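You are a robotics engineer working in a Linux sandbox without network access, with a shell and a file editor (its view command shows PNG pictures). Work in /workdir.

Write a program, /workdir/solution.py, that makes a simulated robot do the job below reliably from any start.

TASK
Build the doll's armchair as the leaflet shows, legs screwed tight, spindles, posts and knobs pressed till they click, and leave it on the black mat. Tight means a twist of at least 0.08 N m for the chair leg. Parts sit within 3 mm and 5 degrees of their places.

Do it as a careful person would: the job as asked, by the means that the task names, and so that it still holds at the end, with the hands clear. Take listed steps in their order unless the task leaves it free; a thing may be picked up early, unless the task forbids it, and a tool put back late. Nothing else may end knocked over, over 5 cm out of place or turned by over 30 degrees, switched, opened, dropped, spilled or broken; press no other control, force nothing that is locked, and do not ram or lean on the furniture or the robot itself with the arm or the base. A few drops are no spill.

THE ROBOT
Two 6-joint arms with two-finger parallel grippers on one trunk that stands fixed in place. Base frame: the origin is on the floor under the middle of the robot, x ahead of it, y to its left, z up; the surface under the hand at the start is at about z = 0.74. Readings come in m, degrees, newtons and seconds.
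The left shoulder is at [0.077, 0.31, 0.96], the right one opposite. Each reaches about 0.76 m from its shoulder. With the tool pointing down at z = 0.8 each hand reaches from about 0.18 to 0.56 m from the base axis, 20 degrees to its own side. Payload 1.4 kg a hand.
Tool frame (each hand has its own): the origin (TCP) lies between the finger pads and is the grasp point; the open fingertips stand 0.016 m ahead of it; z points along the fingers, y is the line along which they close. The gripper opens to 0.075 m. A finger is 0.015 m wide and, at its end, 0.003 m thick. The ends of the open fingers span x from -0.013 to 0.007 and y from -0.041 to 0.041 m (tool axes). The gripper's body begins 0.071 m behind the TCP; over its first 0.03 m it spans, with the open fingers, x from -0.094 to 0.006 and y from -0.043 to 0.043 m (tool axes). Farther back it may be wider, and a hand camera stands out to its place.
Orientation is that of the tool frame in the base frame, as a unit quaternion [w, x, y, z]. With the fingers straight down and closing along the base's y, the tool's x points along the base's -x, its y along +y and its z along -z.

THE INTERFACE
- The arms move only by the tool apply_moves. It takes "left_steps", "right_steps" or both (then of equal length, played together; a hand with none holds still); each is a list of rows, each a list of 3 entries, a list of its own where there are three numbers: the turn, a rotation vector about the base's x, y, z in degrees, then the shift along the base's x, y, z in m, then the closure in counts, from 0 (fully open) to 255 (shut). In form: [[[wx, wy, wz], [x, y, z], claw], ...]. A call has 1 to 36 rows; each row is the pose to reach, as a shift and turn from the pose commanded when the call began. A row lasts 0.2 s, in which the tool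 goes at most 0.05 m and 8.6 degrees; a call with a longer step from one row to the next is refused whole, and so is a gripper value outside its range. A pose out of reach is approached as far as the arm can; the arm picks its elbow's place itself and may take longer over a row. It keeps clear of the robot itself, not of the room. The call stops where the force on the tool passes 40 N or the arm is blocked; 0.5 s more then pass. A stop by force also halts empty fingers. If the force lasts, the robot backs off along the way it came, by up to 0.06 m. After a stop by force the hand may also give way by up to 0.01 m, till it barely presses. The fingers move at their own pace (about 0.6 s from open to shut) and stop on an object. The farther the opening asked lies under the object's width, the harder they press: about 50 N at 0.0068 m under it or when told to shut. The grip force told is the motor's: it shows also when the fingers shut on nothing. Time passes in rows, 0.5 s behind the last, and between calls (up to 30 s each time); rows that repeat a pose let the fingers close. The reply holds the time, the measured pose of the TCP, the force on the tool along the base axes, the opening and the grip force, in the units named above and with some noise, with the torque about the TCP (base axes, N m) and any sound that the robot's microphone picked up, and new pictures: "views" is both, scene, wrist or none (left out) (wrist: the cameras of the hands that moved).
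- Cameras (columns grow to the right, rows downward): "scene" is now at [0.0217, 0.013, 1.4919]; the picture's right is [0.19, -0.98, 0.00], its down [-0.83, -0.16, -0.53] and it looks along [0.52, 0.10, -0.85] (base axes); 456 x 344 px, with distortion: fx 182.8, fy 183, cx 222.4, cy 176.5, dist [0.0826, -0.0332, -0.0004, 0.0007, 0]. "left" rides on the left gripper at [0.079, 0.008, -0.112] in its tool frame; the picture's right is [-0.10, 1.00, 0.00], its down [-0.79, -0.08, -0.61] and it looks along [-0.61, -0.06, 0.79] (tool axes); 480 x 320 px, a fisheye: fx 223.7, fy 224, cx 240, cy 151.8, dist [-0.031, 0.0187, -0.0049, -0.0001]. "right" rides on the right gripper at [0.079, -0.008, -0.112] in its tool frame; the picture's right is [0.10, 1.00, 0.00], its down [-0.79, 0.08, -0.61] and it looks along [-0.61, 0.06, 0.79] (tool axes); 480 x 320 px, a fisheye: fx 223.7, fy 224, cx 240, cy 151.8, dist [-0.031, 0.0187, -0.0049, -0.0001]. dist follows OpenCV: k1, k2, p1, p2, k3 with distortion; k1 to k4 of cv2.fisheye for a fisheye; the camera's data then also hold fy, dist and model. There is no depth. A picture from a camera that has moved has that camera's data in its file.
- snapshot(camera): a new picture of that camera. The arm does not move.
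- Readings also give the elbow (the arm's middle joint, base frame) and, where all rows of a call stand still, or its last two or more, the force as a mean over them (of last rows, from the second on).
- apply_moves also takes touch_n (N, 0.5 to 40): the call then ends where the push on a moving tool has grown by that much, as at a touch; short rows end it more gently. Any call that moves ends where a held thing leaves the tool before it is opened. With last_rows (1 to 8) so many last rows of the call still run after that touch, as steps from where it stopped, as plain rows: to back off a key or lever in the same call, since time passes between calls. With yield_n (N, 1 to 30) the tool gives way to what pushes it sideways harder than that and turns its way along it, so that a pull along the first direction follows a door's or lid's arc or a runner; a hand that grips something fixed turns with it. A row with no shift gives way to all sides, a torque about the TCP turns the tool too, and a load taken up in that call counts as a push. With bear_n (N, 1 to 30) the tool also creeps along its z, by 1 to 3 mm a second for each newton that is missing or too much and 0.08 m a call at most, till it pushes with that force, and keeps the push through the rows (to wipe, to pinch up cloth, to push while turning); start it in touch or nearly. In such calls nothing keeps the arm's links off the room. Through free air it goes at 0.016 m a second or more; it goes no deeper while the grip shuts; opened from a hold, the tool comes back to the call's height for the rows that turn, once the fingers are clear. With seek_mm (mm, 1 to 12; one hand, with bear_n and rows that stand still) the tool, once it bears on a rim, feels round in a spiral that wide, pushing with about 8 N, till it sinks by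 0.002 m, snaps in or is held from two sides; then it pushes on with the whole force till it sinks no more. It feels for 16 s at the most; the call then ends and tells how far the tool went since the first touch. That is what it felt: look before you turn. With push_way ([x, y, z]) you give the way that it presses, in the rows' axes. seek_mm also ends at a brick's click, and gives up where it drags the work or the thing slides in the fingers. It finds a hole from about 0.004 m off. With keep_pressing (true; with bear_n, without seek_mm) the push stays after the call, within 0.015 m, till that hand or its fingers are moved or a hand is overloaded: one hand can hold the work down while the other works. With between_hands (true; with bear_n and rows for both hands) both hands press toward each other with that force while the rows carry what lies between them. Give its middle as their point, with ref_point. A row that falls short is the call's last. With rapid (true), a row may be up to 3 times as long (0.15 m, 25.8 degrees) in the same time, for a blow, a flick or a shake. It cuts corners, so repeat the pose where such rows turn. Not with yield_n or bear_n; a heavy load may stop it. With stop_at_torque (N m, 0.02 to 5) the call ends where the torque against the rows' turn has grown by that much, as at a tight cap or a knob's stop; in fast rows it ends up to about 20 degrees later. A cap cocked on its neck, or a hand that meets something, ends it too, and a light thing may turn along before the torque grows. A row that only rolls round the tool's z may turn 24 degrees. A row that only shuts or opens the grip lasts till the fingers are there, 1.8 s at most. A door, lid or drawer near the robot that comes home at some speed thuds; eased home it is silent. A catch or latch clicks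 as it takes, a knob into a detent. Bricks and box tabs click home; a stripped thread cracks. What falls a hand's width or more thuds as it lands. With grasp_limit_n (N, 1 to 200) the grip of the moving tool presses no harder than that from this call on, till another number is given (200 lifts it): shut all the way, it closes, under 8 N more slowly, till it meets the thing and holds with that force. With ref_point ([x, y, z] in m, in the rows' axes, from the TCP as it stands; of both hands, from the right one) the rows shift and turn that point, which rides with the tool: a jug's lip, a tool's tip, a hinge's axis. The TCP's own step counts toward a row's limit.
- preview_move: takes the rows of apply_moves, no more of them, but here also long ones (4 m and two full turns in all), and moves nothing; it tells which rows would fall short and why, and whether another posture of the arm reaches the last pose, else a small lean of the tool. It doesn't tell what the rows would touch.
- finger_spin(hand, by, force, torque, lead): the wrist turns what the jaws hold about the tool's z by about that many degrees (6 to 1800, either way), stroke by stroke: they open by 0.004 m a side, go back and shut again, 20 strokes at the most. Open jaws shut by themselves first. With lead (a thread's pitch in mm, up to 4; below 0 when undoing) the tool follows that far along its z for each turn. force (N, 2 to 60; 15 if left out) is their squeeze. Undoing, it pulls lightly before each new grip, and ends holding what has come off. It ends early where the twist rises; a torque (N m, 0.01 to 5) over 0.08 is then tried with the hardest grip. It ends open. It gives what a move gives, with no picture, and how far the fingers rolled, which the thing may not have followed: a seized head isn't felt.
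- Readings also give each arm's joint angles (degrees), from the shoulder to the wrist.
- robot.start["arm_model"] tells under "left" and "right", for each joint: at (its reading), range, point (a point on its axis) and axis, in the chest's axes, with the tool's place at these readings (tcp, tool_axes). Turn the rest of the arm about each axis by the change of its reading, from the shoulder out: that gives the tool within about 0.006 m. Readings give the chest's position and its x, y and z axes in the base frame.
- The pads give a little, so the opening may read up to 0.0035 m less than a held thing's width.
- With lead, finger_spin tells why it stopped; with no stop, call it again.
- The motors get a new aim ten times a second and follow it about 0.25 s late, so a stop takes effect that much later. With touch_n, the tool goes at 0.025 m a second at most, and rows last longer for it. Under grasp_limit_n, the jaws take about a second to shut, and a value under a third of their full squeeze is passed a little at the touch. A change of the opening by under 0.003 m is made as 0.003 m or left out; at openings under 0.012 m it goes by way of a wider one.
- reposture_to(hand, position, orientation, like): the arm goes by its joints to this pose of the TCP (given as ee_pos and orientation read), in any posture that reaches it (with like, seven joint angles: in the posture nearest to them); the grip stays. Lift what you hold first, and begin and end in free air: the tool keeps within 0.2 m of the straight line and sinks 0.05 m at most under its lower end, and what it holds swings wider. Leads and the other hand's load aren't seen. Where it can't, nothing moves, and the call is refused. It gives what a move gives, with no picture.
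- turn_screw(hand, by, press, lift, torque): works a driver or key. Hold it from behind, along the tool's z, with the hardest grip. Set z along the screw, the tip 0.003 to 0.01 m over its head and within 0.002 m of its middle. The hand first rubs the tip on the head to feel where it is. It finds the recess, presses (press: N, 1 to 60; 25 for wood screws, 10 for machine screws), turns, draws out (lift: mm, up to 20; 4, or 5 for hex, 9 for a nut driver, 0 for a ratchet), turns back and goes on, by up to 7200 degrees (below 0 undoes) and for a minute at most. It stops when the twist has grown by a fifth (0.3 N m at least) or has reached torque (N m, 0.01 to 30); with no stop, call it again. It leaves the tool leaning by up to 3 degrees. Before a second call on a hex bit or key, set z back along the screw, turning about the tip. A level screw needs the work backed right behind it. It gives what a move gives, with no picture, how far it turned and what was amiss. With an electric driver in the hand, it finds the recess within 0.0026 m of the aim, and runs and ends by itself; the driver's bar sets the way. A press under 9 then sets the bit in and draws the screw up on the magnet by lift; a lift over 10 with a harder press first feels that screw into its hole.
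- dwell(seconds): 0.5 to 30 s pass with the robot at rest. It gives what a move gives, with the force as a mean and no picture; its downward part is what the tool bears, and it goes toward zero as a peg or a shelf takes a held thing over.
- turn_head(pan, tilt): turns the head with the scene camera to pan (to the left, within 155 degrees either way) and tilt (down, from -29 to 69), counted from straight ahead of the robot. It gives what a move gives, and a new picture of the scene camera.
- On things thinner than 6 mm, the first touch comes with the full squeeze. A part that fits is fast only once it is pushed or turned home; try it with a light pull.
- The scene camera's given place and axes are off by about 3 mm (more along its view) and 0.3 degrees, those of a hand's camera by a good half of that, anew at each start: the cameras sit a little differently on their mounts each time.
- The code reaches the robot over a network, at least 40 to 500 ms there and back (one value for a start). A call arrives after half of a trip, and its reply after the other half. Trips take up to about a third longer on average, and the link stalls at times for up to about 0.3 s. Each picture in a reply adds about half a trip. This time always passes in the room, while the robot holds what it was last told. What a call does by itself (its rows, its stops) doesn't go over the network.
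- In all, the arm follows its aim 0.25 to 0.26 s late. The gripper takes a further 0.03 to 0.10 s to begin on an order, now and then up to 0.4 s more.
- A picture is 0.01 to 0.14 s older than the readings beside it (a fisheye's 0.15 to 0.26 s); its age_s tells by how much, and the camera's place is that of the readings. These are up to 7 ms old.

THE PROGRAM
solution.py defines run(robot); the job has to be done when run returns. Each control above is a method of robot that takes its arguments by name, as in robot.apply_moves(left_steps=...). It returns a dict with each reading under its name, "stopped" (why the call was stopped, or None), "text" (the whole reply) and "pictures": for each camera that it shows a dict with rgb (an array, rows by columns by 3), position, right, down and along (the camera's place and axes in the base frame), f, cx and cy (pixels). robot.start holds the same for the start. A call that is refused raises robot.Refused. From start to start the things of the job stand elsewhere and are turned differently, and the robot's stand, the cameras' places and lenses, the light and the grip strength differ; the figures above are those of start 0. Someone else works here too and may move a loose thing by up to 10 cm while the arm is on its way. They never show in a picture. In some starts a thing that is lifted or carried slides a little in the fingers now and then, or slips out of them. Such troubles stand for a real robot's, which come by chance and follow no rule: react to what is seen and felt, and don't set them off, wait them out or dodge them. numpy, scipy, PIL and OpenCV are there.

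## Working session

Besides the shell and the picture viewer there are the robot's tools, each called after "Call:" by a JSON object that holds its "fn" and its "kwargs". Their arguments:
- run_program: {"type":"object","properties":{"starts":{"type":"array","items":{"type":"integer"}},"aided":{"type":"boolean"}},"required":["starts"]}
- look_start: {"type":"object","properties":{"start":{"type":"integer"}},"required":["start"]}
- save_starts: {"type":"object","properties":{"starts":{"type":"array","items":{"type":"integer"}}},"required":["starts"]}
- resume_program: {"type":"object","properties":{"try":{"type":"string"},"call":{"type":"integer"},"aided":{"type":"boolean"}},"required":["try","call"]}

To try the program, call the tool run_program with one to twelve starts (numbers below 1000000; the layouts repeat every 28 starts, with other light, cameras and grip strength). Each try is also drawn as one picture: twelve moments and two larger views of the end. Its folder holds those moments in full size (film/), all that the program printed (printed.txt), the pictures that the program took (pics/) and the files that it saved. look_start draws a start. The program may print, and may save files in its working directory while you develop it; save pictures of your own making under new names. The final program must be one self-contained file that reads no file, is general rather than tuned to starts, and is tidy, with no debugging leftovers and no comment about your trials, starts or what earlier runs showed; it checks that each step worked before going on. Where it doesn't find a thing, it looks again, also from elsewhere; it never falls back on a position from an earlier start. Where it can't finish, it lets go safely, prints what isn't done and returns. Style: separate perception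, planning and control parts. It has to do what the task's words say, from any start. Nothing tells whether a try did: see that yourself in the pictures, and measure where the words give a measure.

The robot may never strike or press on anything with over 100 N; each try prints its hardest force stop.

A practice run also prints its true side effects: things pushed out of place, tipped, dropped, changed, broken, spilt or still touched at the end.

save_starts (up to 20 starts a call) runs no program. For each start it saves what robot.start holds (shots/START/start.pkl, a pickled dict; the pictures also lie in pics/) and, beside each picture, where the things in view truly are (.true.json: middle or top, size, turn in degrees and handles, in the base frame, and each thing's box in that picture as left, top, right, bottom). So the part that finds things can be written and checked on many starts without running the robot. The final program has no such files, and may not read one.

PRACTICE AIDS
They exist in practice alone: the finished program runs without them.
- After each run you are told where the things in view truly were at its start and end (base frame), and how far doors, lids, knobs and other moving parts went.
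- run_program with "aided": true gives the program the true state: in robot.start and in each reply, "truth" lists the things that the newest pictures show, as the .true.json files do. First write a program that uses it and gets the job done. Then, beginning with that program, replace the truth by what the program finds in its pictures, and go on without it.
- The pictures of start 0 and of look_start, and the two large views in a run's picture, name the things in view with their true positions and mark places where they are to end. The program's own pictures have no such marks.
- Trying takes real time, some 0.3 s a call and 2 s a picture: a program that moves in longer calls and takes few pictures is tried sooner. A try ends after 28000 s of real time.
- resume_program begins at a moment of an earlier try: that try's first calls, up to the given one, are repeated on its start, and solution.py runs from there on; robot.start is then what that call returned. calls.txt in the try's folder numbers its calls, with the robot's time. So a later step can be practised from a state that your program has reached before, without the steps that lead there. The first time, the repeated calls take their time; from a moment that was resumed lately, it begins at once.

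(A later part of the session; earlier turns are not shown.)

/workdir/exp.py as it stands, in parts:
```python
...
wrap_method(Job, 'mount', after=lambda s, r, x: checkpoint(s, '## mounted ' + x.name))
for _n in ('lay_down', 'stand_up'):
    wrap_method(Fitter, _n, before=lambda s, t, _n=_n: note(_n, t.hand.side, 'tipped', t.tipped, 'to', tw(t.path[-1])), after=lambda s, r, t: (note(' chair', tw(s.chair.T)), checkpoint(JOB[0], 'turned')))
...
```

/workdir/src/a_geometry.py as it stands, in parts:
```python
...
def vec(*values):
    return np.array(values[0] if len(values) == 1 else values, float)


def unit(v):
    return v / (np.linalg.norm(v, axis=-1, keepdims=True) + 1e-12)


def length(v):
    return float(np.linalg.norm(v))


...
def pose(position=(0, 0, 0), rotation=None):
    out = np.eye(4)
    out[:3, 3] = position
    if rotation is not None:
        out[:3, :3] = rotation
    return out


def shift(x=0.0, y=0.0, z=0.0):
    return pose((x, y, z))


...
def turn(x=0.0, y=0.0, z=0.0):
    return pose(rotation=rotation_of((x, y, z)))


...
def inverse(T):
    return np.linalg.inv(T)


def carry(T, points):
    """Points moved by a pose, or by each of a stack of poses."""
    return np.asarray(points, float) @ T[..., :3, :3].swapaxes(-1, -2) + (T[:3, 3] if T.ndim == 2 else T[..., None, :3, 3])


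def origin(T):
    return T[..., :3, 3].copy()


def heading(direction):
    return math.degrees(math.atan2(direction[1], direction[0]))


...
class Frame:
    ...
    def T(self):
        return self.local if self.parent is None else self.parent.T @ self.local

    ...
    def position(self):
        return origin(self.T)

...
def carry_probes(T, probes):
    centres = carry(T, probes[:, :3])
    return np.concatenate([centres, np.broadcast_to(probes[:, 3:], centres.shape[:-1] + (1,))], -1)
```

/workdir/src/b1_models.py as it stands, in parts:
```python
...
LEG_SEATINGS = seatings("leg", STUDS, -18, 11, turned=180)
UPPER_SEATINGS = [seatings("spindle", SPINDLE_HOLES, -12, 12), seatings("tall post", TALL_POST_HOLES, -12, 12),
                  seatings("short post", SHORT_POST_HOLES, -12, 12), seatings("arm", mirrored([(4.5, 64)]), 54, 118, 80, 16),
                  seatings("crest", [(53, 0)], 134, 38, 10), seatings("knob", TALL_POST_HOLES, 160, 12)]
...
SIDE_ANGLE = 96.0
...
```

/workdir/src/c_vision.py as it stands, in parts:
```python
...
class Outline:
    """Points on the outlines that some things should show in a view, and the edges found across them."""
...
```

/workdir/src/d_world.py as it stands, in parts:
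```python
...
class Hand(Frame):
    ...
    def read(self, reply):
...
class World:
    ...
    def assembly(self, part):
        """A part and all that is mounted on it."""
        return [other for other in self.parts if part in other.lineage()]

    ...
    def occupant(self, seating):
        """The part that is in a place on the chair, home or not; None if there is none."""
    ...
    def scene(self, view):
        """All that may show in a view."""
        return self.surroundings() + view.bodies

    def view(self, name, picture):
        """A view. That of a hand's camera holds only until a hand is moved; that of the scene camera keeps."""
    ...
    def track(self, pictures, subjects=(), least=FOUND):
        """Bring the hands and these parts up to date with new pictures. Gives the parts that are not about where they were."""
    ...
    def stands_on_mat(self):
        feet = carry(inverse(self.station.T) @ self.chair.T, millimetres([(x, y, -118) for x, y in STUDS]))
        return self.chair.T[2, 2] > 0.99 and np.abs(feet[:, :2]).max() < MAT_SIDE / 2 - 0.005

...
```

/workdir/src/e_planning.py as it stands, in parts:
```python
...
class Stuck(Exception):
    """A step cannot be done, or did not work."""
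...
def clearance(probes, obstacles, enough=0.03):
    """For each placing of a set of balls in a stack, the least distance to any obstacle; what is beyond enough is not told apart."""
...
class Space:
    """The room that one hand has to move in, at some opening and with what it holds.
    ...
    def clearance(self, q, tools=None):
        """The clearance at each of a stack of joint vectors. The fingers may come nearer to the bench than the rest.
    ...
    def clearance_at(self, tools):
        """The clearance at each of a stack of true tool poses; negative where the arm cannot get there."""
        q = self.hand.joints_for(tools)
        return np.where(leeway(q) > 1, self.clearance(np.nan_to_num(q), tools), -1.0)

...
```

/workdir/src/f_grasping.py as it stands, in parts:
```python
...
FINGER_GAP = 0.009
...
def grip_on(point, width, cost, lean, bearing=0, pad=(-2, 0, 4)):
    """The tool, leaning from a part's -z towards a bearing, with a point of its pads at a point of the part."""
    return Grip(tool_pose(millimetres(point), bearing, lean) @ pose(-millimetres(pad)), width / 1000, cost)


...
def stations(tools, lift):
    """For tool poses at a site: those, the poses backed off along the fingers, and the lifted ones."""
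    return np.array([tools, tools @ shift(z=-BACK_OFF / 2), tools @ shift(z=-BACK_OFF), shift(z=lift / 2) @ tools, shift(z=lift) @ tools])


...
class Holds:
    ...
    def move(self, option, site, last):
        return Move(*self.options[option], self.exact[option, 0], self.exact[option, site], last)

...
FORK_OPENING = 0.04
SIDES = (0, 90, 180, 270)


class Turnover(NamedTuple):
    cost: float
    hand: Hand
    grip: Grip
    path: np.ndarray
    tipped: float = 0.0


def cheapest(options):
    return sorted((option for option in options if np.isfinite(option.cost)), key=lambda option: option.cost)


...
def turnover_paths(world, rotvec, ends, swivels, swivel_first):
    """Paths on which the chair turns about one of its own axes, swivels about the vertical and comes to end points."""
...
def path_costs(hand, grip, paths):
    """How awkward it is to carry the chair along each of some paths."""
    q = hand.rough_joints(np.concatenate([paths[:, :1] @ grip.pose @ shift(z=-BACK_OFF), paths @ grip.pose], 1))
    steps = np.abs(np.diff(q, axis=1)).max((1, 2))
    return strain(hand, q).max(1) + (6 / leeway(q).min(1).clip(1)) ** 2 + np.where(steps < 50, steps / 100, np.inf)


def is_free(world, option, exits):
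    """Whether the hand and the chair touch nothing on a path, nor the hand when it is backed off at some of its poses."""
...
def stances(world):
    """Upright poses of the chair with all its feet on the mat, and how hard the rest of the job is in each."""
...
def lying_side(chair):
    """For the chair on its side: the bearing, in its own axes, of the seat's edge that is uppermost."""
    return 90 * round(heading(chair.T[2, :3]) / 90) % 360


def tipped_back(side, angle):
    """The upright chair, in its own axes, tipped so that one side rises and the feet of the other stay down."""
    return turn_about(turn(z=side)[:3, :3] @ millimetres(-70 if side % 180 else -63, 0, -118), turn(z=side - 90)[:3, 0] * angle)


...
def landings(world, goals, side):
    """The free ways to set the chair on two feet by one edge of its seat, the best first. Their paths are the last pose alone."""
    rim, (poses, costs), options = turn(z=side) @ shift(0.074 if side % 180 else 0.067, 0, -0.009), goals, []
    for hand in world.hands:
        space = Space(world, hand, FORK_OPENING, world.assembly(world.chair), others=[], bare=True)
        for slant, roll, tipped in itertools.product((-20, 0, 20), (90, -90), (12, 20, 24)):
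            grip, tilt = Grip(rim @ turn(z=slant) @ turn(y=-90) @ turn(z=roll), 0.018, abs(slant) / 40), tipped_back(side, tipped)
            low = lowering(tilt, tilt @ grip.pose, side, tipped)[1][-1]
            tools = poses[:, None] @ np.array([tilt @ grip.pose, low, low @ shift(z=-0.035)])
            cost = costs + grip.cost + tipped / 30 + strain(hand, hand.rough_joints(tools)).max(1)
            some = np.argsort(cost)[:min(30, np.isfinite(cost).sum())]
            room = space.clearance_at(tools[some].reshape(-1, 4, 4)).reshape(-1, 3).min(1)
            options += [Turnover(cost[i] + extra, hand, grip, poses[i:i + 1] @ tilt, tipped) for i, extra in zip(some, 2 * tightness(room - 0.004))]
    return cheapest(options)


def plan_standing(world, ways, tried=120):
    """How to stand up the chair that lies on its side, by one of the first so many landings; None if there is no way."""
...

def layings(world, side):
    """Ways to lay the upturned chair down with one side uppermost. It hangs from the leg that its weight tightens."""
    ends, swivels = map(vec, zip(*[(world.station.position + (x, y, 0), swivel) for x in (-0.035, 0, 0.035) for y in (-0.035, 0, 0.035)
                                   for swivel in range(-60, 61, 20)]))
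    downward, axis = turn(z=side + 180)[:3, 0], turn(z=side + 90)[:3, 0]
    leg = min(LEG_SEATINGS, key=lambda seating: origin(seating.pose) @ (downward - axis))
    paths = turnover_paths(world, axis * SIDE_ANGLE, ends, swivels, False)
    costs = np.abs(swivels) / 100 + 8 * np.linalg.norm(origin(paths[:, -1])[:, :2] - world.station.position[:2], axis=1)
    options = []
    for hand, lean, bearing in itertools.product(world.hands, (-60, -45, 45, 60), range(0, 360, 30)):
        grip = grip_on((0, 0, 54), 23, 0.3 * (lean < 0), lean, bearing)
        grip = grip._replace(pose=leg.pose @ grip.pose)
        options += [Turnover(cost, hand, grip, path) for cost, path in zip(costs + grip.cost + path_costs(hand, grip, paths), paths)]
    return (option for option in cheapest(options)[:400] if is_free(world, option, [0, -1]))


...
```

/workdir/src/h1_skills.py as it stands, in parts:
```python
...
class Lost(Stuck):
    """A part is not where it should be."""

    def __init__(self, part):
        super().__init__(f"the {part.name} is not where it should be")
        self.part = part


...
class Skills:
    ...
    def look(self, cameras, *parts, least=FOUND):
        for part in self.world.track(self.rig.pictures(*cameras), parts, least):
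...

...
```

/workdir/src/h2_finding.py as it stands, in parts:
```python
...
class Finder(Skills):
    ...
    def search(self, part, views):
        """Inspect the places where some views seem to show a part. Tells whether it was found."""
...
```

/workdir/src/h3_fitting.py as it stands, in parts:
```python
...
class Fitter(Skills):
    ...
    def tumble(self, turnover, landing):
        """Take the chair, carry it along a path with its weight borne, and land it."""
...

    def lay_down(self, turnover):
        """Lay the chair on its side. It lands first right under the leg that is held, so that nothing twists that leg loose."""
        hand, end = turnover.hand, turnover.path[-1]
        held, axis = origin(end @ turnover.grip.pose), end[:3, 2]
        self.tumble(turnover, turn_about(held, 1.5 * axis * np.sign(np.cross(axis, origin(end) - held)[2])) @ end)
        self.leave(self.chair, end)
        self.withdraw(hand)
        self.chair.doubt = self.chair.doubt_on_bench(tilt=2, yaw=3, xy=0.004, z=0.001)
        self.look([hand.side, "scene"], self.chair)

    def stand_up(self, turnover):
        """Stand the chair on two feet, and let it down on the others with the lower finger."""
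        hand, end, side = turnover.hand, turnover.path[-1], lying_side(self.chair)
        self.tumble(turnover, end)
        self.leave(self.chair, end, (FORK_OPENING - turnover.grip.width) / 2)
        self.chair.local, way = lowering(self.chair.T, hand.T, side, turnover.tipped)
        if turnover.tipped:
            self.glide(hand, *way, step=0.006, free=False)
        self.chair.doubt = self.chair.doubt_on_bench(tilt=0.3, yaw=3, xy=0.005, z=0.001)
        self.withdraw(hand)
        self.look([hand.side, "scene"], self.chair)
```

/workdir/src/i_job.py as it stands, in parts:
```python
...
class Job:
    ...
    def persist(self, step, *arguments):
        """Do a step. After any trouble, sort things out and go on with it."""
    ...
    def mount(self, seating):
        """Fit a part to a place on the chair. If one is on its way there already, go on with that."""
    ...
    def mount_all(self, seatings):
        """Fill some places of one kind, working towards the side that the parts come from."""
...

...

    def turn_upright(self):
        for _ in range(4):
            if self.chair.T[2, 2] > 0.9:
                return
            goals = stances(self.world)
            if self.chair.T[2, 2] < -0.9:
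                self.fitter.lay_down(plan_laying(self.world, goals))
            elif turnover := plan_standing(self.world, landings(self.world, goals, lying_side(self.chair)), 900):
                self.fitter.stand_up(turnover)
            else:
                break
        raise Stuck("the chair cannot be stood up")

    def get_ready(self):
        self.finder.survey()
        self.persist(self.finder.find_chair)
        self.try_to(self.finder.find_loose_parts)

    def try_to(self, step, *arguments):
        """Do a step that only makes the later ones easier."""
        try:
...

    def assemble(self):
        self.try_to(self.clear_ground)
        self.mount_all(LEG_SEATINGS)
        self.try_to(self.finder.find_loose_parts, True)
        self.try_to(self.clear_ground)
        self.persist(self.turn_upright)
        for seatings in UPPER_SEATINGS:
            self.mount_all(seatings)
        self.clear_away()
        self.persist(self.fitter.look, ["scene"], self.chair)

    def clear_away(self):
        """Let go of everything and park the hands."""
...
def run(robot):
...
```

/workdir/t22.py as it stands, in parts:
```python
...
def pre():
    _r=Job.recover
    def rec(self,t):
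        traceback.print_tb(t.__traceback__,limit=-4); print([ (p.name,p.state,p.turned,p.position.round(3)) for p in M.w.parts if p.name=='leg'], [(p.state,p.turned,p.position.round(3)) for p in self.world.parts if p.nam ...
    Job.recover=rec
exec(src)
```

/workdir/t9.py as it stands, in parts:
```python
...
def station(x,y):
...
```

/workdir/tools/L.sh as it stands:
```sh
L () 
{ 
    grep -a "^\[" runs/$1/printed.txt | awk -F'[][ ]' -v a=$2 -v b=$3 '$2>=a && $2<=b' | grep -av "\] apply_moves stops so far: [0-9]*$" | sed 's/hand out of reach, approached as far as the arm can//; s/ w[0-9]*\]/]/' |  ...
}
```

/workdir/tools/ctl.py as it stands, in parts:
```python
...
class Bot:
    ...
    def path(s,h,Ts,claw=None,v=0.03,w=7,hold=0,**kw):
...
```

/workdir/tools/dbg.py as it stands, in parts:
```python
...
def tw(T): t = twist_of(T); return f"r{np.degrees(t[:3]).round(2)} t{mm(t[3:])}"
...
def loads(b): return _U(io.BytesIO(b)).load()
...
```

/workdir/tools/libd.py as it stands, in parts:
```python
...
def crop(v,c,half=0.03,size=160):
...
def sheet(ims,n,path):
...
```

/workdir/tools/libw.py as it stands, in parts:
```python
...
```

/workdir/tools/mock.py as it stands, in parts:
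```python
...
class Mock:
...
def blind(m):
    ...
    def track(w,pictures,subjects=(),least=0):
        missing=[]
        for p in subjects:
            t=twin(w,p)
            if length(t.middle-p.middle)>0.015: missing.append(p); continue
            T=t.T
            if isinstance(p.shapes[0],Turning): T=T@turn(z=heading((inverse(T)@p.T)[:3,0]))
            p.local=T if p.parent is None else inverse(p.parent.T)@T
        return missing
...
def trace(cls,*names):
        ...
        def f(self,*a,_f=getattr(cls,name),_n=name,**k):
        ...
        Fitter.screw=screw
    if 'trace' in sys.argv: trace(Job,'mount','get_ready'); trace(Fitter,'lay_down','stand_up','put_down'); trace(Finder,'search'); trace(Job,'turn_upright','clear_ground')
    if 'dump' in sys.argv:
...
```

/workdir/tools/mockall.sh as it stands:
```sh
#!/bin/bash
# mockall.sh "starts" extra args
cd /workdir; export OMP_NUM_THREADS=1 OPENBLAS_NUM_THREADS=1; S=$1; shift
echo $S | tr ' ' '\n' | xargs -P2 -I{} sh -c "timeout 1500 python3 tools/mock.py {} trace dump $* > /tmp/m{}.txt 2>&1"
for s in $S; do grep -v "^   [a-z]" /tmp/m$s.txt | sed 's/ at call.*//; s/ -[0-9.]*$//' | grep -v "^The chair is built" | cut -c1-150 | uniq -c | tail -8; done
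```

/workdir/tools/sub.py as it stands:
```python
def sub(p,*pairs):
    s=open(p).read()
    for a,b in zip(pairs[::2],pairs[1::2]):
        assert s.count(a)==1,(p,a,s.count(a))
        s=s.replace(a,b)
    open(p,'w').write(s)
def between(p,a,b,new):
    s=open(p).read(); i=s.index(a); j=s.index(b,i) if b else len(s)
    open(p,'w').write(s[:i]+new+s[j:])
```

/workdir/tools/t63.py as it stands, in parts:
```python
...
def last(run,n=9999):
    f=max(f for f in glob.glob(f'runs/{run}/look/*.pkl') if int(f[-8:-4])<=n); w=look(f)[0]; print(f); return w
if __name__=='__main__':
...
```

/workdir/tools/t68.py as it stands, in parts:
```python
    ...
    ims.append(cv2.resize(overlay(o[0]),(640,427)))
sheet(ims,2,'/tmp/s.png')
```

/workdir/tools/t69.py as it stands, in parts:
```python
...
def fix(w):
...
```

```bash
cd /workdir && export OMP_NUM_THREADS=1 && grep -n "SEATINGS" -A3 src/b1_models.py | cut -c1-200 | head -14; cat > /tmp/e1.py <<'EOF'
exec(open('/workdir/tools/sub.py').read())
s=open('src/f_grasping.py').read()
s=s[:s.index('def layings(world, side):')]+'''def leg_carries(world, legs, rotvec):
    """Free ways, the best first, to take the upturned chair by one of some legs to the mat's middle, tipping it about an axis of its own."""
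    ends, swivels = map(vec, zip(*[(world.station.position + (x, y, 0), swivel) for x in (-0.035, 0, 0.035) for y in (-0.035, 0, 0.035)
                                   for swivel in range(-60, 61, 20)]))
    paths = turnover_paths(world, rotvec, ends, swivels, not rotvec.any())
    costs = np.abs(swivels) / 100 + 8 * np.linalg.norm(origin(paths[:, -1])[:, :2] - world.station.position[:2], axis=1)
    options, reached = [], []
    for leg, hand, lean, bearing in itertools.product(legs, world.hands, (-60, -45, 45, 60), range(0, 360, 30)):
        grip = grip_on((0, 0, 54), 23, 0.3 * (lean < 0), lean, bearing)
        grip = grip._replace(pose=leg.pose @ grip.pose)
        options += [Turnover(cost, hand, grip, path) for cost, path in zip(costs + grip.cost + path_costs(hand, grip, paths), paths)]
    for option in cheapest(options)[:400 * len(legs)]:
        if not any(np.allclose(option.path[-1], end) for end in reached) and is_free(world, option, [0, -1]):
            reached.append(option.path[-1])
            yield option


def plan_from(world, carried, plan, *arguments):
    """A plan for the chair as it will lie after some carry."""
    now, world.chair.local = world.chair.local, carried.path[-1]
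    onward = plan(world, *arguments)
    world.chair.local = now
    return onward


def plan_laying(world, ways):
    """How best to lay the upturned chair on its side, given the landings for each side; None if there is no way.

    The chair hangs from the leg that its weight tightens.
    """
    plans = []
    for side in sorted((side for side in ways if ways[side]), key=lambda side: ways[side][0].cost):
        if plans and min(plan.cost for plan in plans) < ways[side][0].cost + 2:
            break
        downward, axis = turn(z=side + 180)[:3, 0], turn(z=side + 90)[:3, 0]
        leg = min(LEG_SEATINGS, key=lambda seating: origin(seating.pose) @ (downward - axis))
        for tried, option in enumerate(leg_carries(world, [leg], axis * SIDE_ANGLE), 1):
            onward = plan_from(world, option, plan_standing, ways[side])
            plans += [option._replace(cost=option.cost + onward.cost)] if onward else []
            if tried == 12 or onward and tried >= 4:
                break
    return min(plans, key=lambda plan: plan.cost, default=None)


def plan_shifting(world, ways):
    """How to move the upturned chair to where it can be laid on its side; None if there is no way."""
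    options = itertools.islice(leg_carries(world, LEG_SEATINGS, np.zeros(3)), 25)
    return next((option for option in options if plan_from(world, option, plan_laying, ways)), None)


def plan_turnover(world):
    """The next carry that brings the chair nearer to standing on the mat."""
    goals, upward = stances(world), world.chair.T[2, 2]
    if upward < -0.9:
        ways = {side: landings(world, goals, side) for side in SIDES}
        turnover = plan_laying(world, ways) or plan_shifting(world, ways)
    else:
        sides = [lying_side(world.chair)] if upward < 0.9 else SIDES if len(world.assembly(world.chair)) == 5 else [FRONT]
        turnover = plan_standing(world, cheapest(way for side in sides for way in landings(world, goals, side)), 900)
    if turnover is None:
        raise Stuck("no way to stand the chair on the mat")
    return turnover
'''
open('src/f_grasping.py','w').write(s)
sub('src/f_grasping.py','''    tipped: float = 0.0
''','''    side: int = 0
    tipped: float = 0.0
''','poses[i:i + 1] @ tilt, tipped) for','poses[i:i + 1] @ tilt, side, tipped)\n                        for',
'''class Turnover(NamedTuple):
''','''class Turnover(NamedTuple):
    """A carry of the chair along a path of its poses. If it is stood up, one side ends raised, with the chair tipped by some degrees."""
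''','SIDES = (0, 90, 180, 270)\n','SIDES = (0, 90, 180, 270)\nFRONT = 0\n')
sub('src/h3_fitting.py','hand, end, side = turnover.hand, turnover.path[-1], lying_side(self.chair)','hand, end = turnover.hand, turnover.path[-1]',
'hand.T, side, turnover.tipped)\n        if turnover.tipped:\n            self.glide','hand.T, turnover.side, turnover.tipped)\n        self.glide')
between('src/i_job.py','    def turn_upright(self):','    def get_ready','''    def stand_chair(self, is_done):
        for _ in range(5):
            if is_done():
                return
            carry_out = self.fitter.lay_down if self.chair.T[2, 2] < -0.9 else self.fitter.stand_up
            carry_out(plan_turnover(self.world))
        raise Stuck("the chair cannot be stood on the mat")

''')
sub('src/i_job.py','''        self.persist(self.turn_upright)
        for seatings in UPPER_SEATINGS:
            self.mount_all(seatings)
        self.clear_away()
        self.persist(self.fitter.look, ["scene"], self.chair)
''','''        self.persist(self.stand_chair, lambda: self.chair.T[2, 2] > 0.9)
        self.try_to(self.stand_chair, self.world.stands_on_mat)
        for seatings in UPPER_SEATINGS:
            self.mount_all(seatings)
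        self.clear_away()
        self.persist(self.fitter.look, ["scene"], self.chair)
        self.persist(self.stand_chair, self.world.stands_on_mat)
''')
sub('tools/mock.py',"trace(Job,'turn_upright',","trace(Job,'stand_chair',")
EOF
python3 /tmp/e1.py; cat > tools/t71.py <<'EOF'
exec(open('/workdir/tools/libw.py').read())
w=loads(open('/tmp/w53.pkl','rb').read())
for i in range(3):
    t=time.time(); m=plan_turnover(w); print(m.hand.side,'%.1f'%m.cost,m.side,m.tipped,origin(m.path[-1]).round(3),m.path[-1][:3,2].round(2),round(heading(m.path[-1][:3,0])),'t%.0f'%(time.time()-t)); w.chair.local=m.path[-1]
    if m.tipped: break
w.chair.local=m.path[-1]@inverse(tipped_back(m.side,m.tipped)); T=w.chair.T
for stage in (0,1):
  for dx,dy in ((0.07,0),(0,-0.09),(0.0,0.07),(-0.03,0.06)):
    w.chair.local=shift(dx,dy)@T; t=time.time()
    try: m=plan_turnover(w); print(stage,dx,dy,w.stands_on_mat(),m.hand.side,'%.1f'%m.cost,m.side,m.tipped,'t%.0f'%(time.time()-t))
    except Stuck as e: print(stage,dx,dy,e)
  if stage==0:
    for x in sum(UPPER_SEATINGS,[]): mount(w,x)
EOF
python3 tools/t71.py
```

```text
66:LEG_SEATINGS = seatings("leg", STUDS, -18, 11, turned=180)
67:UPPER_SEATINGS = [seatings("spindle", SPINDLE_HOLES, -12, 12), seatings("tall post", TALL_POST_HOLES, -12, 12),
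68-                  seatings("short post", SHORT_POST_HOLES, -12, 12), seatings("arm", mirrored([(4.5, 64)]), 54, 118, 80, 16),
69-                  seatings("crest", [(53, 0)], 134, 38, 10), seatings("knob", TALL_POST_HOLES, 160, 12)]
70-
right 0.3 0 0.0 [0.328 0.13  0.742] [-0.  0. -1.] -67 t9
right 6.7 0 0.0 [0.312 0.142 0.827] [-0.8   0.59  0.1 ] -127 t4
left 5.3 90 20 [0.317 0.075 0.877] [ 0.   -0.34  0.94] 0 t1
0 0.07 0 no way to stand the chair on the mat
0 0 -0.09 no way to stand the chair on the mat
0 0.0 0.07 no way to stand the chair on the mat
0 -0.03 0.06 no way to stand the chair on the mat
1 0.07 0 no way to stand the chair on the mat
1 0 -0.09 no way to stand the chair on the mat
1 0.0 0.07 no way to stand the chair on the mat
1 -0.03 0.06 no way to stand the chair on the mat
```

```bash
cd /workdir && export OMP_NUM_THREADS=1 && cat > /tmp/e1.py <<'EOF'
exec(open('/workdir/tools/sub.py').read())
sub('src/f_grasping.py','''    side: int = 0
''','','poses[i:i + 1] @ tilt, side, tipped)','poses[i:i + 1] @ tilt, tipped)','FRONT = 0\n','',
'''If it is stood up, one side ends raised, with the chair tipped by some degrees."""''','''If it is stood up, it ends on two feet, tipped by some degrees."""''',
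'''to take the upturned chair by one of some legs to the mat's middle, tipping it about an axis of its own."""''','''to take the chair by one of some legs to the mat's middle, tipping it about an axis of its own."""''',
'''    options, reached = [], []
    for leg, hand, lean, bearing in itertools.product(legs, world.hands, (-60, -45, 45, 60), range(0, 360, 30)):
        grip = grip_on((0, 0, 54), 23, 0.3 * (lean < 0), lean, bearing)
        grip = grip._replace(pose=leg.pose @ grip.pose)
        options += [Turnover(cost, hand, grip, path) for cost, path in zip(costs + grip.cost + path_costs(hand, grip, paths), paths)]
''','''    options, reached, upright = [], [], world.chair.T[2, 2] > 0
    for leg, hand in itertools.product(legs, world.hands):
        space = Space(world, hand, 0.023 + 2 * FINGER_GAP, [world.occupant(leg)], others=[], bare=True)
        for lean, bearing in itertools.product((-60, -45, 45, 60), range(0, 360, 30)):
            grip = grip_on((0, 0, 54), 23, 0.3 * (lean < 0), lean + 180 * upright, bearing)
            grip = grip._replace(pose=leg.pose @ grip.pose)
            if space.clearance_at(stations(world.chair.T @ grip.pose, 0)[:3]).min() > 0.006:
                options += [Turnover(cost, hand, grip, path) for cost, path in zip(costs + grip.cost + path_costs(hand, grip, paths), paths)]
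''',
'''    else:
        sides = [lying_side(world.chair)] if upward < 0.9 else SIDES if len(world.assembly(world.chair)) == 5 else [FRONT]
        turnover = plan_standing(world, cheapest(way for side in sides for way in landings(world, goals, side)), 900)
''','''    elif upward < 0.9:
        turnover = plan_standing(world, landings(world, goals, lying_side(world.chair)), 900)
    else:
        turnover = next(leg_carries(world, LEG_SEATINGS, np.zeros(3)), None)
''')
sub('src/h3_fitting.py','hand, end = turnover.hand, turnover.path[-1]\n        self.tumble(turnover, end)','hand, end, side = turnover.hand, turnover.path[-1], lying_side(self.chair)\n        self.tumble(turnover, end)',
'hand.T, turnover.side, turnover.tipped)','hand.T, side, turnover.tipped)',
'def lay_down(self, turnover):\n        """Lay the chair on its side. It lands','def carry_by_leg(self, turnover):\n        """Move the chair, or lay it on its side. It lands')
sub('src/i_job.py','''            carry_out = self.fitter.lay_down if self.chair.T[2, 2] < -0.9 else self.fitter.stand_up
            carry_out(plan_turnover(self.world))
''','''            turnover = plan_turnover(self.world)
            if turnover.tipped:
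                self.fitter.stand_up(turnover)
            else:
                self.fitter.carry_by_leg(turnover)
''')
sub('tools/mock.py',"'lay_down'","'carry_by_leg'")
sub('exp.py',"('lay_down', 'stand_up')","('carry_by_leg', 'stand_up')")
sub('tools/t71.py',"m.side,m.tipped,origin","m.tipped,origin","w.chair.local=m.path[-1]\n","side=lying_side(w.chair); w.chair.local=m.path[-1]\n","tipped_back(m.side,","tipped_back(side,","m.side,m.tipped,'t","m.tipped,origin(m.path[-1]).round(3),'t")
EOF
python3 /tmp/e1.py; python3 tools/t71.py; cat > tools/t72.py <<'EOF'
exec(open('/workdir/tools/t69.py').read().split("if __name__=='__main__':\n    w=fix")[0])
import re
for d in sorted(glob.glob('runs/017_*')):
    txt=open(d+'/printed.txt',errors='ignore').read(); m=re.search(r'\[(\d+) [^\]]*\] ##  took (\w+)  seat',txt)
    if not m: continue
    n=int(m[1]); f=min(f for f in glob.glob(d+'/look/*.pkl') if int(f[-8:-4])>=n); w=fix(look(f)[0]); h=w.hands[m[2]=='right']; h.held=None
    out=sorted(round(1e3*clearance(np.vstack([carry_probes(h.T,g) for g in Space(w,h,0.041,bare=True).groups])[None],[p],0.2)[0]) for p in w.assembly(w.chair)); print(d[9:],out,end=' | ')
EOF
python3 tools/t72.py
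```

```text
right 0.3 0.0 [0.328 0.13  0.742] [-0.  0. -1.] -67 t14
right 7.2 0.0 [0.277 0.107 0.827] [-0.8   0.59  0.1 ] -127 t7
left 5.3 20 [0.317 0.075 0.877] [ 0.   -0.34  0.94] 0 t1
0 0.07 0 True left 0.8 0.0 [0.328 0.13  0.861] t3
0 0 -0.09 False left 1.1 0.0 [0.293 0.095 0.861] t4
0 0.0 0.07 False left 0.8 0.0 [0.328 0.13  0.861] t3
0 -0.03 0.06 True left 0.8 0.0 [0.328 0.13  0.861] t4
1 0.07 0 no way to stand the chair on the mat
1 0 -0.09 no way to stand the chair on the mat
1 0.0 0.07 no way to stand the chair on the mat
1 -0.03 0.06 no way to stand the chair on the mat
start29 [8, 22, 27, 76, 107] | start31 [8, 8, 27, 90, 113] | start33 [8, 36, 82, 90, 142] | start35 [8, 9, 27, 89, 113] | start36 [8, 21, 28, 76, 106] | start37 [8, 8, 27, 90, 113] | start38 [8, 32, 36, 72, 108] | start42 [8, 8, 26, 90, 113] | start46 [8, 21, 27, 76, 106] | start47 [8, 36, 82, 90, 143] | start51 [8, 8, 27, 90, 113] | 
```

```bash
cd /workdir && export OMP_NUM_THREADS=1 && cat > tools/t73.py <<'EOF'
exec(open('/workdir/tools/libw.py').read())
w=loads(open('/tmp/w53.pkl','rb').read())
w.chair.local=shift(0.33,0.2,0.86)
for stage in (0,1):
  res=[]
  for leg,hand in itertools.product(LEG_SEATINGS,w.hands):
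    space=Space(w,hand,0.041,[w.occupant(leg)],others=[],bare=True)
    for lean,b in itertools.product((105,120,135,-105,-120,-135),range(0,360,30)):
        g=leg.pose@grip_on((0,0,54),23,0,lean,b).pose; r=space.clearance_at(stations(w.chair.T@g,0)[:3]).min()
        if r>0.002: res.append((hand.side[0],lean,b,round(r*1e3)))
  print(stage,res)
  if stage==0:
    for x in sum(UPPER_SEATINGS,[]): mount(w,x)
EOF
python3 tools/t73.py
```

```text
0 [('l', 135, 90, 13), ('r', 135, 240, 17)]
1 []
```

```bash
cd /workdir && export OMP_NUM_THREADS=1 && cat > /tmp/e1.py <<'EOF'
exec(open('/workdir/tools/sub.py').read())
sub('src/i_job.py','''        self.persist(self.fitter.look, ["scene"], self.chair)
        self.persist(self.stand_chair, self.world.stands_on_mat)
''','''        self.persist(self.fitter.look, ["scene"], self.chair)
''')
EOF
python3 /tmp/e1.py; grep -a "## TROUBLE" runs/01[3-7]_*/printed.txt | grep -a "not where" | sed 's/runs\///; s/\/printed.txt//; s/is not where it should be//; s/## TROUBLE//; s/ w[0-9]*\]/]/' | cut -c1-120; (bash tools/mockall.sh "0 1" fast > /dev/null 2>&1; tail -n 12 /tmp/m0.txt /tmp/m1.txt | cut -c1-200)
```

```text
013_start1:[280 617s]  the seat  look < screw < mount < persist
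014_start0:[797 1854s]  the crest  check < travel < present < mount < persist
014_start10:[627 1350s]  the arm  look < take < take_as_planned < pick_up < bring < mount < persist
014_start19:[639 1718s]  the arm  check_grip < take < take_as_planned < pick_up < bring < mount < persist
014_start19:[671 1798s]  the arm  check_grip < take < take_as_planned < pick_up < bring < mount < persist
014_start19:[784 2079s]  the knob  check_grip < take < take_as_planned < pick_up < bring < mount < persist
014_start23:[842 1806s]  the knob  look < take < take_as_planned < pick_up < bring < mount < persist
014_start23:[853 1846s]  the knob  look < take < take_as_planned < pick_up < bring < mount < persist
014_start25:[75 203s]  the leg  check_grip < take < take_as_planned < pick_up < bring < mount < persist
014_start25:[93 232s]  the leg  check_grip < take < take_as_planned < pick_up < bring < mount < persist
014_start25:[111 260s]  the leg  check_grip < take < take_as_planned < pick_up < bring < mount < persist
014_start25:[129 288s]  the leg  check_grip < take < take_as_planned < pick_up < bring < mount < persist
014_start25:[147 316s]  the leg  check_grip < take < take_as_planned < pick_up < bring < mount < persist
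014_start3:[389 1076s]  the knob  look < take < take_as_planned < pick_up < clear_ground < persist
014_start7:[628 1596s]  the seat  look < watch < insert < mount < persist
014_start7:[690 1725s]  the seat  look < watch < present < mount < persist
017_start35:[846 1865s]  the knob  check < glide < put_down < set_down < bring < mount < persist
017_start36:[633 1467s]  the short post  look < verify < insert < mount < persist
017_start42:[393 1043s]  the seat  look < lay_down < turn_upright < persist
017_start42:[438 1180s]  the seat  look < take < tumble < stand_up < turn_upright < persist
017_start42:[751 1953s]  the arm  check < travel < put_down < set_down < bring < mount < persist
017_start42:[929 2363s]  the knob  check_grip < take < take_as_planned < pick_up < bring < mount < persist
017_start47:[43 129s]  the knob  check_grip < take < take_as_planned < pick_up < clear_ground < persist
017_start51:[705 1458s]  the short post  look < watch < insert < mount < persist
==> /tmp/m0.txt <==
Trouble: a straight move is out of the right hand's reach
   mount crest cpu 4 robot 4
Trouble: a straight move is out of the right hand's reach
   mount crest cpu 4 robot 4
Trouble: a straight move is out of the right hand's reach
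   mount crest cpu 5 robot 5
Trouble: a straight move is out of the right hand's reach
   mount crest cpu 4 robot 4
Trouble: a straight move is out of the right hand's reach
Giving up: a straight move is out of the right hand's reach
Not done: 1 x crest, 2 x knob
start 0: robot 1020s calls 477 pics 138 cpu 92 takes 17 true mounted 13 yaw -30 [-0.011  0.   ]

==> /tmp/m1.txt <==
Trouble: a straight move is out of the right hand's reach
   mount crest cpu 1 robot 4
Trouble: a straight move is out of the right hand's reach
   mount crest cpu 1 robot 5
Trouble: a straight move is out of the right hand's reach
   mount crest cpu 1 robot 4
Trouble: a straight move is out of the right hand's reach
   mount crest cpu 1 robot 5
Trouble: a straight move is out of the right hand's reach
Giving up: a straight move is out of the right hand's reach
Not done: 1 x crest, 2 x knob
start 1: robot 1010s calls 481 pics 144 cpu 71 takes 16 true mounted 13 yaw -75 [-0.011 -0.023]
```

```bash
cd /workdir && export OMP_NUM_THREADS=1 && cat > /tmp/dbgmock.py <<'EOF'
import sys
src=open('/workdir/tools/mock.py').read()
src=src.replace("    run(M);","""    _r=Job.recover
    def rec(self,t):
        print(' < '.join(f.name for f in traceback.extract_tb(t.__traceback__)[::-1]))
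        for h in self.world.hands:
            if h.held: print(h.held.name,tw(inverse(self.chair.T)@h.held.T),'true',[tw(inverse(M.w.chair.T)@x.held.T) for x in M.w.hands if x.held],h.q.round(0))
        sys.exit()
    Job.recover=rec
    _p=Fitter.present
    def pres(self,part,move,x):
        if part.name=='crest': print('target',tw(inverse(self.chair.T)@move.target.pose),'local',tw(part.local),'grip',tw(inverse(move.grip.pose)))
        _p(self,part,move,x)
    Fitter.present=pres
    run(M);""")
sys.argv=['mock','1','fast']
exec(src)
EOF
python3 /tmp/dbgmock.py 2>&1 | tail -5 | cut -c1-250
```

```text
Trouble: a straight move is out of the right hand's reach
glide < glide < take < take_as_planned < pick_up < bring < mount < persist
```

```bash
cd /workdir && export OMP_NUM_THREADS=1 && cat > /tmp/e1.py <<'EOF'
exec(open('/workdir/tools/sub.py').read())
sub('tools/mock.py','''            p.local=T if p.parent''','''            elif p.name=='crest' and T[:3,0]@p.T[:3,0]+T[:3,1]@p.T[:3,1]<0: T=T@turn(z=180)
            p.local=T if p.parent''')
EOF
python3 /tmp/e1.py; cat tools/mockall.sh; grep -n "^SYMMETRY" src/b1_models.py; (nohup bash tools/mockall.sh "0 1 2 3 4 5 6 7 8 9 10 11 12 13 14 15 16 17 18 19 20 21 22 23 24 25 26 27" fast > /dev/null 2>&1 &) ; . tools/L.sh; L 017_start47 618 690 215 | grep -av "settle True\|settle False" | grep -a "##\|rel" | cut -c1-175
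```

```text
#!/bin/bash
# mockall.sh "starts" extra args
cd /workdir; export OMP_NUM_THREADS=1 OPENBLAS_NUM_THREADS=1; S=$1; shift
echo $S | tr ' ' '\n' | xargs -P2 -I{} sh -c "timeout 1500 python3 tools/mock.py {} trace dump $* > /tmp/m{}.txt 2>&1"
for s in $S; do grep -v "^   [a-z]" /tmp/m$s.txt | sed 's/ at call.*//; s/ -[0-9.]*$//' | grep -v "^The chair is built" | cut -c1-150 | uniq -c | tail -8; done
52:SYMMETRY = {name: 0 if isinstance(shapes[0], Turning) else 180 if name == "crest" else 360 for name, shapes in SHAPES.items()}
[620 1510s]   rel short post pins [[0.1, -0.4, 10.5]] tilt [ 0.  -0.1 -0.1] F [-0.3 -0.1  4.4] click False
[620 1510s] ##   landed 12.0 short post pins [[0.1, -0.4, 10.5]] tilt [ 0.  -0.1 -0.1] F [-0.3 -0.1  4.4] click False
[621 1518s]   rel short post pins [[0.6, -0.4, 9.8]] tilt [ 0.2 -0.2 -0.1] F [ 2.6 -1.3  4.7] click False
[621 1518s] ##   scrubbed short post pins [[0.6, -0.4, 9.8]] tilt [ 0.2 -0.2 -0.1] F [ 2.6 -1.3  4.7] click False
[622 1520s]   rel short post pins [[1.6, -1.8, 17.0]] tilt [-0.1 -0.3  0.1] F [-1.   0.1 -1.8] click False
[626 1526s]   rel short post pins [[1.3, -0.6, 10.3]] tilt [-0.1 -0.3 -0.1] F [ 0.6 -0.5  5.9] click False
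[626 1526s] ##   landed 12.0 short post pins [[1.3, -0.6, 10.3]] tilt [-0.1 -0.3 -0.1] F [ 0.6 -0.5  5.9] click False
[627 1534s]   rel short post pins [[0.9, -0.2, 9.6]] tilt [ 0.1 -0.3 -0.1] F [ 2.  -1.2  3.9] click False
[627 1534s] ##   scrubbed short post pins [[0.9, -0.2, 9.6]] tilt [ 0.1 -0.3 -0.1] F [ 2.  -1.2  3.9] click False
[628 1536s]   rel short post pins [[1.9, -1.1, 15.2]] tilt [-0.1 -0.4 -0.1] F [ 0.6 -0.2 -1.8] click False
[633 1542s]   rel short post pins [[2.2, 0.5, 10.1]] tilt [ 0.1 -0.4 -0. ] F [-1.3  0.6  3.8] click False
[633 1542s] ##   landed 12.0 short post pins [[2.2, 0.5, 10.1]] tilt [ 0.1 -0.4 -0. ] F [-1.3  0.6  3.8] click False
[634 1550s]   rel short post pins [[1.2, -0.2, 9.4]] tilt [ 0.3 -0.3 -0.2] F [-0.7  0.3  3.3] click False
[634 1550s] ##   scrubbed short post pins [[1.2, -0.2, 9.4]] tilt [ 0.3 -0.3 -0.2] F [-0.7  0.3  3.3] click False
[635 1553s]   rel short post pins [[1.0, -1.4, 15.2]] tilt [-0.  -0.3 -0. ] F [-0.4 -0.1 -2.5] click False
[635 1553s] ## TROUBLE the short post does not find its place engage < insert < mount < persist
[647 1571s]   rel short post pins [[0.9, -0.1, 11.1]] tilt [ 0.1 -0.4 -0.1] F [0.1 0.1 4.8] click False
[647 1571s] ##   landed 12.0 short post pins [[0.9, -0.1, 11.1]] tilt [ 0.1 -0.4 -0.1] F [0.1 0.1 4.8] click False
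[648 1579s]   rel short post pins [[1.2, -0.3, 10.4]] tilt [ 0.  -0.5 -0.1] F [ 3.2 -1.6  4. ] click False
[648 1579s] ##   scrubbed short post pins [[1.2, -0.3, 10.4]] tilt [ 0.  -0.5 -0.1] F [ 3.2 -1.6  4. ] click False
[649 1581s]   rel short post pins [[0.8, -0.9, 16.0]] tilt [-0.  -0.2  0.1] F [ 0.3  1.  -0.5] click False
[654 1588s]   rel short post pins [[-0.0, 0.1, 11.0]] tilt [ 0.2 -0.2 -0.2] F [ 0.6 -0.1  5.7] click False
[654 1588s] ##   landed 12.0 short post pins [[-0.0, 0.1, 11.0]] tilt [ 0.2 -0.2 -0.2] F [ 0.6 -0.1  5.7] click False
[655 1596s]   rel short post pins [[0.1, -0.2, 10.4]] tilt [ 0.1 -0.4 -0.2] F [ 2.6 -2.   5. ] click False
[655 1596s] ##   scrubbed short post pins [[0.1, -0.2, 10.4]] tilt [ 0.1 -0.4 -0.2] F [ 2.6 -2.   5. ] click False
[656 1598s]   rel short post pins [[0.0, -1.3, 15.3]] tilt [-0.1 -0.2  0.3] F [-0.8  1.3 -3.4] click False
[663 1607s]   rel short post pins [[1.2, -2.7, 11.6]] tilt [-0.3 -0.5 -0.5] F [ 1.6 -1.3  6.6] click False
[663 1607s] ##   landed 12.0 short post pins [[1.2, -2.7, 11.6]] tilt [-0.3 -0.5 -0.5] F [ 1.6 -1.3  6.6] click False
[664 1615s]   rel short post pins [[0.8, -2.5, 11.4]] tilt [-0.5 -0.5 -0.3] F [ 2.4 -1.8  5. ] click False
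[664 1615s] ##   scrubbed short post pins [[0.8, -2.5, 11.4]] tilt [-0.5 -0.5 -0.3] F [ 2.4 -1.8  5. ] click False
[665 1617s]   rel short post pins [[0.3, -1.9, 16.9]] tilt [-0.3 -0.2  0. ] F [-2.7  1.4 -2.7] click False
[669 1622s]   rel short post pins [[0.0, -0.3, 10.8]] tilt [ 0.2 -0.5 -0.3] F [ 3.  -1.6  2.9] click False
[669 1622s] ##   landed 12.0 short post pins [[0.0, -0.3, 10.8]] tilt [ 0.2 -0.5 -0.3] F [ 3.  -1.6  2.9] click False
[670 1631s]   rel short post pins [[0.3, -0.4, 10.7]] tilt [ 0.3 -0.5 -0.3] F [ 1.6 -1.6  4.7] click False
[670 1631s] ##   scrubbed short post pins [[0.3, -0.4, 10.7]] tilt [ 0.3 -0.5 -0.3] F [ 1.6 -1.6  4.7] click False
[671 1633s]   rel short post pins [[0.7, -0.9, 16.7]] tilt [ 0.2 -0.4  0. ] F [ 0.4 -0.3 -2.2] click False
[674 1637s]   rel short post pins [[1.5, -1.1, 10.5]] tilt [-0.1 -0.3 -0.3] F [ 1.  -0.9  6. ] click False
[674 1637s] ##   landed 12.0 short post pins [[1.5, -1.1, 10.5]] tilt [-0.1 -0.3 -0.3] F [ 1.  -0.9  6. ] click False
[675 1645s]   rel short post pins [[1.1, -1.2, 10.6]] tilt [-0.1 -0.4  0. ] F [ 3.2 -0.9  4.7] click False
[675 1645s] ##   scrubbed short post pins [[1.1, -1.2, 10.6]] tilt [-0.1 -0.4  0. ] F [ 3.2 -0.9  4.7] click False
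[676 1647s]   rel short post pins [[0.7, -0.9, 15.9]] tilt [ 0.1 -0.3  0. ] F [-1.  -0.9 -1.8] click False
[676 1647s] ## TROUBLE the short post does not find its place engage < insert < mount < persist
[687 1669s]   rel short post pins [[2.2, 0.7, 11.3]] tilt [ 0.4 -0.6 -0.2] F [-1.9  1.1  3.9] click False
[687 1669s] ##   landed 12.0 short post pins [[2.2, 0.7, 11.3]] tilt [ 0.4 -0.6 -0.2] F [-1.9  1.1  3.9] click False
[688 1678s]   rel short post pins [[2.2, 0.7, 11.1]] tilt [ 0.3 -0.3 -0.2] F [ 2.4 -0.5  4.7] click False
[688 1678s] ##   scrubbed short post pins [[2.2, 0.7, 11.1]] tilt [ 0.3 -0.3 -0.2] F [ 2.4 -0.5  4.7] click False
[689 1680s]   rel short post pins [[2.5, -0.3, 17.2]] tilt [ 0.  -0.6 -0.1] F [ 2.4 -1.4 -1. ] click False
```

```bash
cd /workdir && export OMP_NUM_THREADS=1 && . tools/L.sh; L 017_start47 604 712 250 | grep -a "look\|took\|engaged\|push" | sed 's/ w[0-9]*\]/]/' | cut -c1-235 | head -34; cat > tools/t74.py <<'EOF'
exec(open('/workdir/tools/t69.py').read().split("if __name__=='__main__':\n    w=fix")[0])
ims=[]
run=sys.argv[1]
for n in sys.argv[2:]:
    f=min(f for f in glob.glob(f'runs/{run}/look/*.pkl') if int(f[-8:-4])>=int(n)); w,pics,subj=look(f); w.track(pics,subj); p=subj[0]
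    for c,pic in pics.items():
        v=w.view(c,pic); half,size=0.05,400; cen=p.position+(0,0,0.02); im=crop(v,cen,half,size)
        o=Outline(v,[p,w.chair]+[x for x in w.parts if x.state=='mounted'],w.scene(v))
        d=unit(cen-v.position); ex=unit(np.cross(d,vec(0,0,1))); ey=np.cross(ex,d); r=o.points-v.position; r=r/(r@d)[:,None]*length(cen-v.position)
        for x,y in zip(r@ex,r@ey): cv2.circle(im,(int(round((x/half+1)/2*(size-1))),int(round((1-y/half)/2*(size-1)))),0,(0,255,255),-1)
        cv2.putText(im,f[-8:-4]+c,(4,14),0,0.5,(0,0,255)); ims.append(im)
sheet(ims,4,'/tmp/s.png')
EOF
python3 tools/t74.py 017_start47 617 624 672 691
```

```text
[608 1484s] look 0.86/983 0.85/902 | l  r[ 0.12 -0.05 -0.01] t[ 0.2 -0.5  0. ] | r  r[0.01 0.06 0.  ] t[-0.   0.2  0.1] | short post 0.72 r[0.28 1.36 0.06] t[-1.5  0.5  0.1] | seat 0.85 r[ 0.03 -0.01 -0.09] t[ 0.1  0.2 -0.1]
[617 1503s] look 0.86/973 0.85/903 | l  r[ 0.03 -0.07 -0.02] t[-0.2 -0.1 -0.3] | r  r[ 0.02 -0.03 -0.02] t[-0.1  0.  -0. ] | short post 0.70 r[0.61 0.44 0.01] t[-2.   0.7 -0.7] | seat 0.85 r[-0.02 -0.02  0.04] t[-0.1 -0.  -0.1]
[624 1520s] look 0.86/966 0.84/901 | l  r[-0.01 -0.01  0.13] t[ 0.1 -0.1  0. ] | r  r[ 0.03 -0.06 -0.01] t[-0.2 -0.1  0.1] | short post 0.68 r[0.08 0.88 0.02] t[-0.9  0.1 -0.1] | seat 0.85 r[ 0.01  0.   -0.1 ] t[ 0.   0.1 -0. ]
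[630 1536s] look 0.85/962 0.85/902 | l  r[ 0.08  0.04 -0.09] t[ 0.  -0.1  0. ] | r  r[-0.01  0.01  0.01] t[0.3 0.2 0.2] | short post 0.67 r[0.07 0.62 0.01] t[-1.   0.1 -0. ] | seat 0.85 r[ 0.02  0.01 -0.07] t[0.2 0.2 0. ]
[641 1560s] look 0.87/995 0.79/874 | l  r[-0.21 -0.21 -0.02] t[0.  0.7 0.2] | r  r[-0.09 -0.07  0.06] t[ 0.3  1.1 -0.3] | short post 0.66 r[0.31 3.88 0.08] t[-2.7  0.3  1.1] | seat 0.82 r[-0.03  0.05  0.07] t[ 0.4 -0.1  0.1]
[644 1565s] look 0.88/1027 0.80/870 | l  r[ 0.05 -0.09 -0.02] t[-0.3 -0.  -0.4] | r  r[-0.01 -0.01  0.04] t[ 0.1 -0.  -0. ] | short post 0.67 r[0.06 0.41 0.01] t[ 0.   0.1 -0.1] | seat 0.83 r[-0.04  0.05 -0.1 ] t[-0.1  0.  -0. ]
[651 1581s] look 0.89/1030 0.81/868 | l  r[-0.03  0.08 -0.01] t[ 0.8  0.  -0.2] | r  r[0.05 0.06 0.03] t[ 0.1 -0.2  0.1] | short post 0.68 r[0.29 1.36 0.02] t[-1.5  0.3  0.2] | seat 0.84 r[-0.02  0.04 -0.03] t[-0.   0.1 -0. ]
[658 1598s] look 0.87/1020 0.79/873 | l  r[ 0.19 -0.11  0.1 ] t[-1.1 -0.5 -0.7] | r  r[ 0.05 -0.01  0.01] t[ 0.2 -0.3  0.1] | short post 0.66 r[0.13 0.6  0.  ] t[-0.3  0.1 -0.1] | seat 0.83 r[-0.05  0.03 -0.1 ] t[ 0.1  0.1 -0. ]
[667 1617s] look 0.87/1023 0.79/872 | l  r[-0.04  0.13 -0.12] t[0.9 0.3 0.3] | r  r[ 0.   -0.02  0.02] t[ 0.2 -0.2 -0.2] | short post 0.68 r[0.27 1.1  0.01] t[-0.9  0.3 -0. ] | seat 0.82 r[ 0.   -0.02 -0.11] t[0.2 0.2 0.1]
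[673 1633s] look 0.89/1011 0.81/875 | l  r[-0.06 -0.1   0.02] t[-0.   0.2  0.3] | r  r[ 0.02 -0.    0.04] t[ 0.1 -0.1 -0.1] | short post 0.64 r[-0.13  0.76  0.  ] t[-1.  -0.2  0.1] | seat 0.84 r[-0.01  0.01 -0.11] t[0.1 0.1 0.1]
[682 1660s] look 0.81/804 0.83/658 | l  r[-0.   -0.03  0.  ] t[ 0.6  0.  -0.5] | r  r[-0.09  0.04 -0.1 ] t[ 0.7  0.1 -0.5] | short post 0.64 r[-0.17  3.8   0.03] t[-3.6 -0.1  0.6] | seat 0.82 r[0.01 0.03 0.05] t[-0.1  0.4 -0. ]
[685 1664s] look 0.82/791 0.84/656 | l  r[ 0.06 -0.21 -0.01] t[-0.7 -0.2 -0.2] | r  r[-0.01 -0.1   0.  ] t[-0.5  0.1 -0.3] | short post 0.72 r[-0.06  0.08 -0.01] t[ 0.2 -0.1 -0.2] | seat 0.83 r[-0.02  0.01  0.02] t[ 0.1 -0.3 -0.2]
[691 1680s] look 0.81/791 0.84/648 | l  r[ 0.02  0.11 -0.02] t[0.1 0.3 0.1] | r  r[-0.01  0.04 -0.01] t[ 0.2  0.2 -0.1] | short post 0.67 r[-0.04  2.05  0.01] t[-2.4 -0.1  0.2] | seat 0.82 r[ 0.09  0.02 -0.12] t[0.3 0.3 0. ]
[693 1685s] ##  engaged 12.0 short post pins [[2.1, 0.2, 7.0]] tilt [-0.  -0.2 -0.1] F [0.9 0.5 1.9] click False
[695 1689s] ##   push 4.0 short post pins [[1.7, 0.6, -0.0]] tilt [ 0.1 -0.2  0.1] F [-1.6  0.6  6.2] click False 
[696 1691s] ##   push 8.0 short post pins [[0.9, 0.7, -1.2]] tilt [ 0.2 -0.1  0.1] F [0.1 0.2 9.9] click False 
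[697 1694s] ##   push 12.0 short post pins [[0.0, 0.5, -2.9]] tilt [0.1 0.2 0.2] F [-0.7  0.4 12.5] click True 
[698 1697s] ##   push None short post pins [[2.2, 0.5, -1.0]] tilt [ 0.1 -0.4  0.2] F [-3.1  1.7  1.3] click True 
[703 1711s] look 0.93/416 | r  r[ 0.02 -0.09  0.02] t[0.5 0.3 0.1] | short post 0.63 r[ 0.12 -0.41  0.  ] t[-0.3  0.1 -0.1]
[705 1714s] look 0.91/446 | r  r[ 0.01 -0.21  0.01] t[-0.  0. -0.] | short post 0.53 r[-0.02 -0.08  0.  ] t[-0.1 -0.  -0. ]
[708 1719s] ##  took right  short post held [ 0.442 -0.15   0.789] x30 z[-0.01 -0.01  1.  ] lean 21 w 16.5
```

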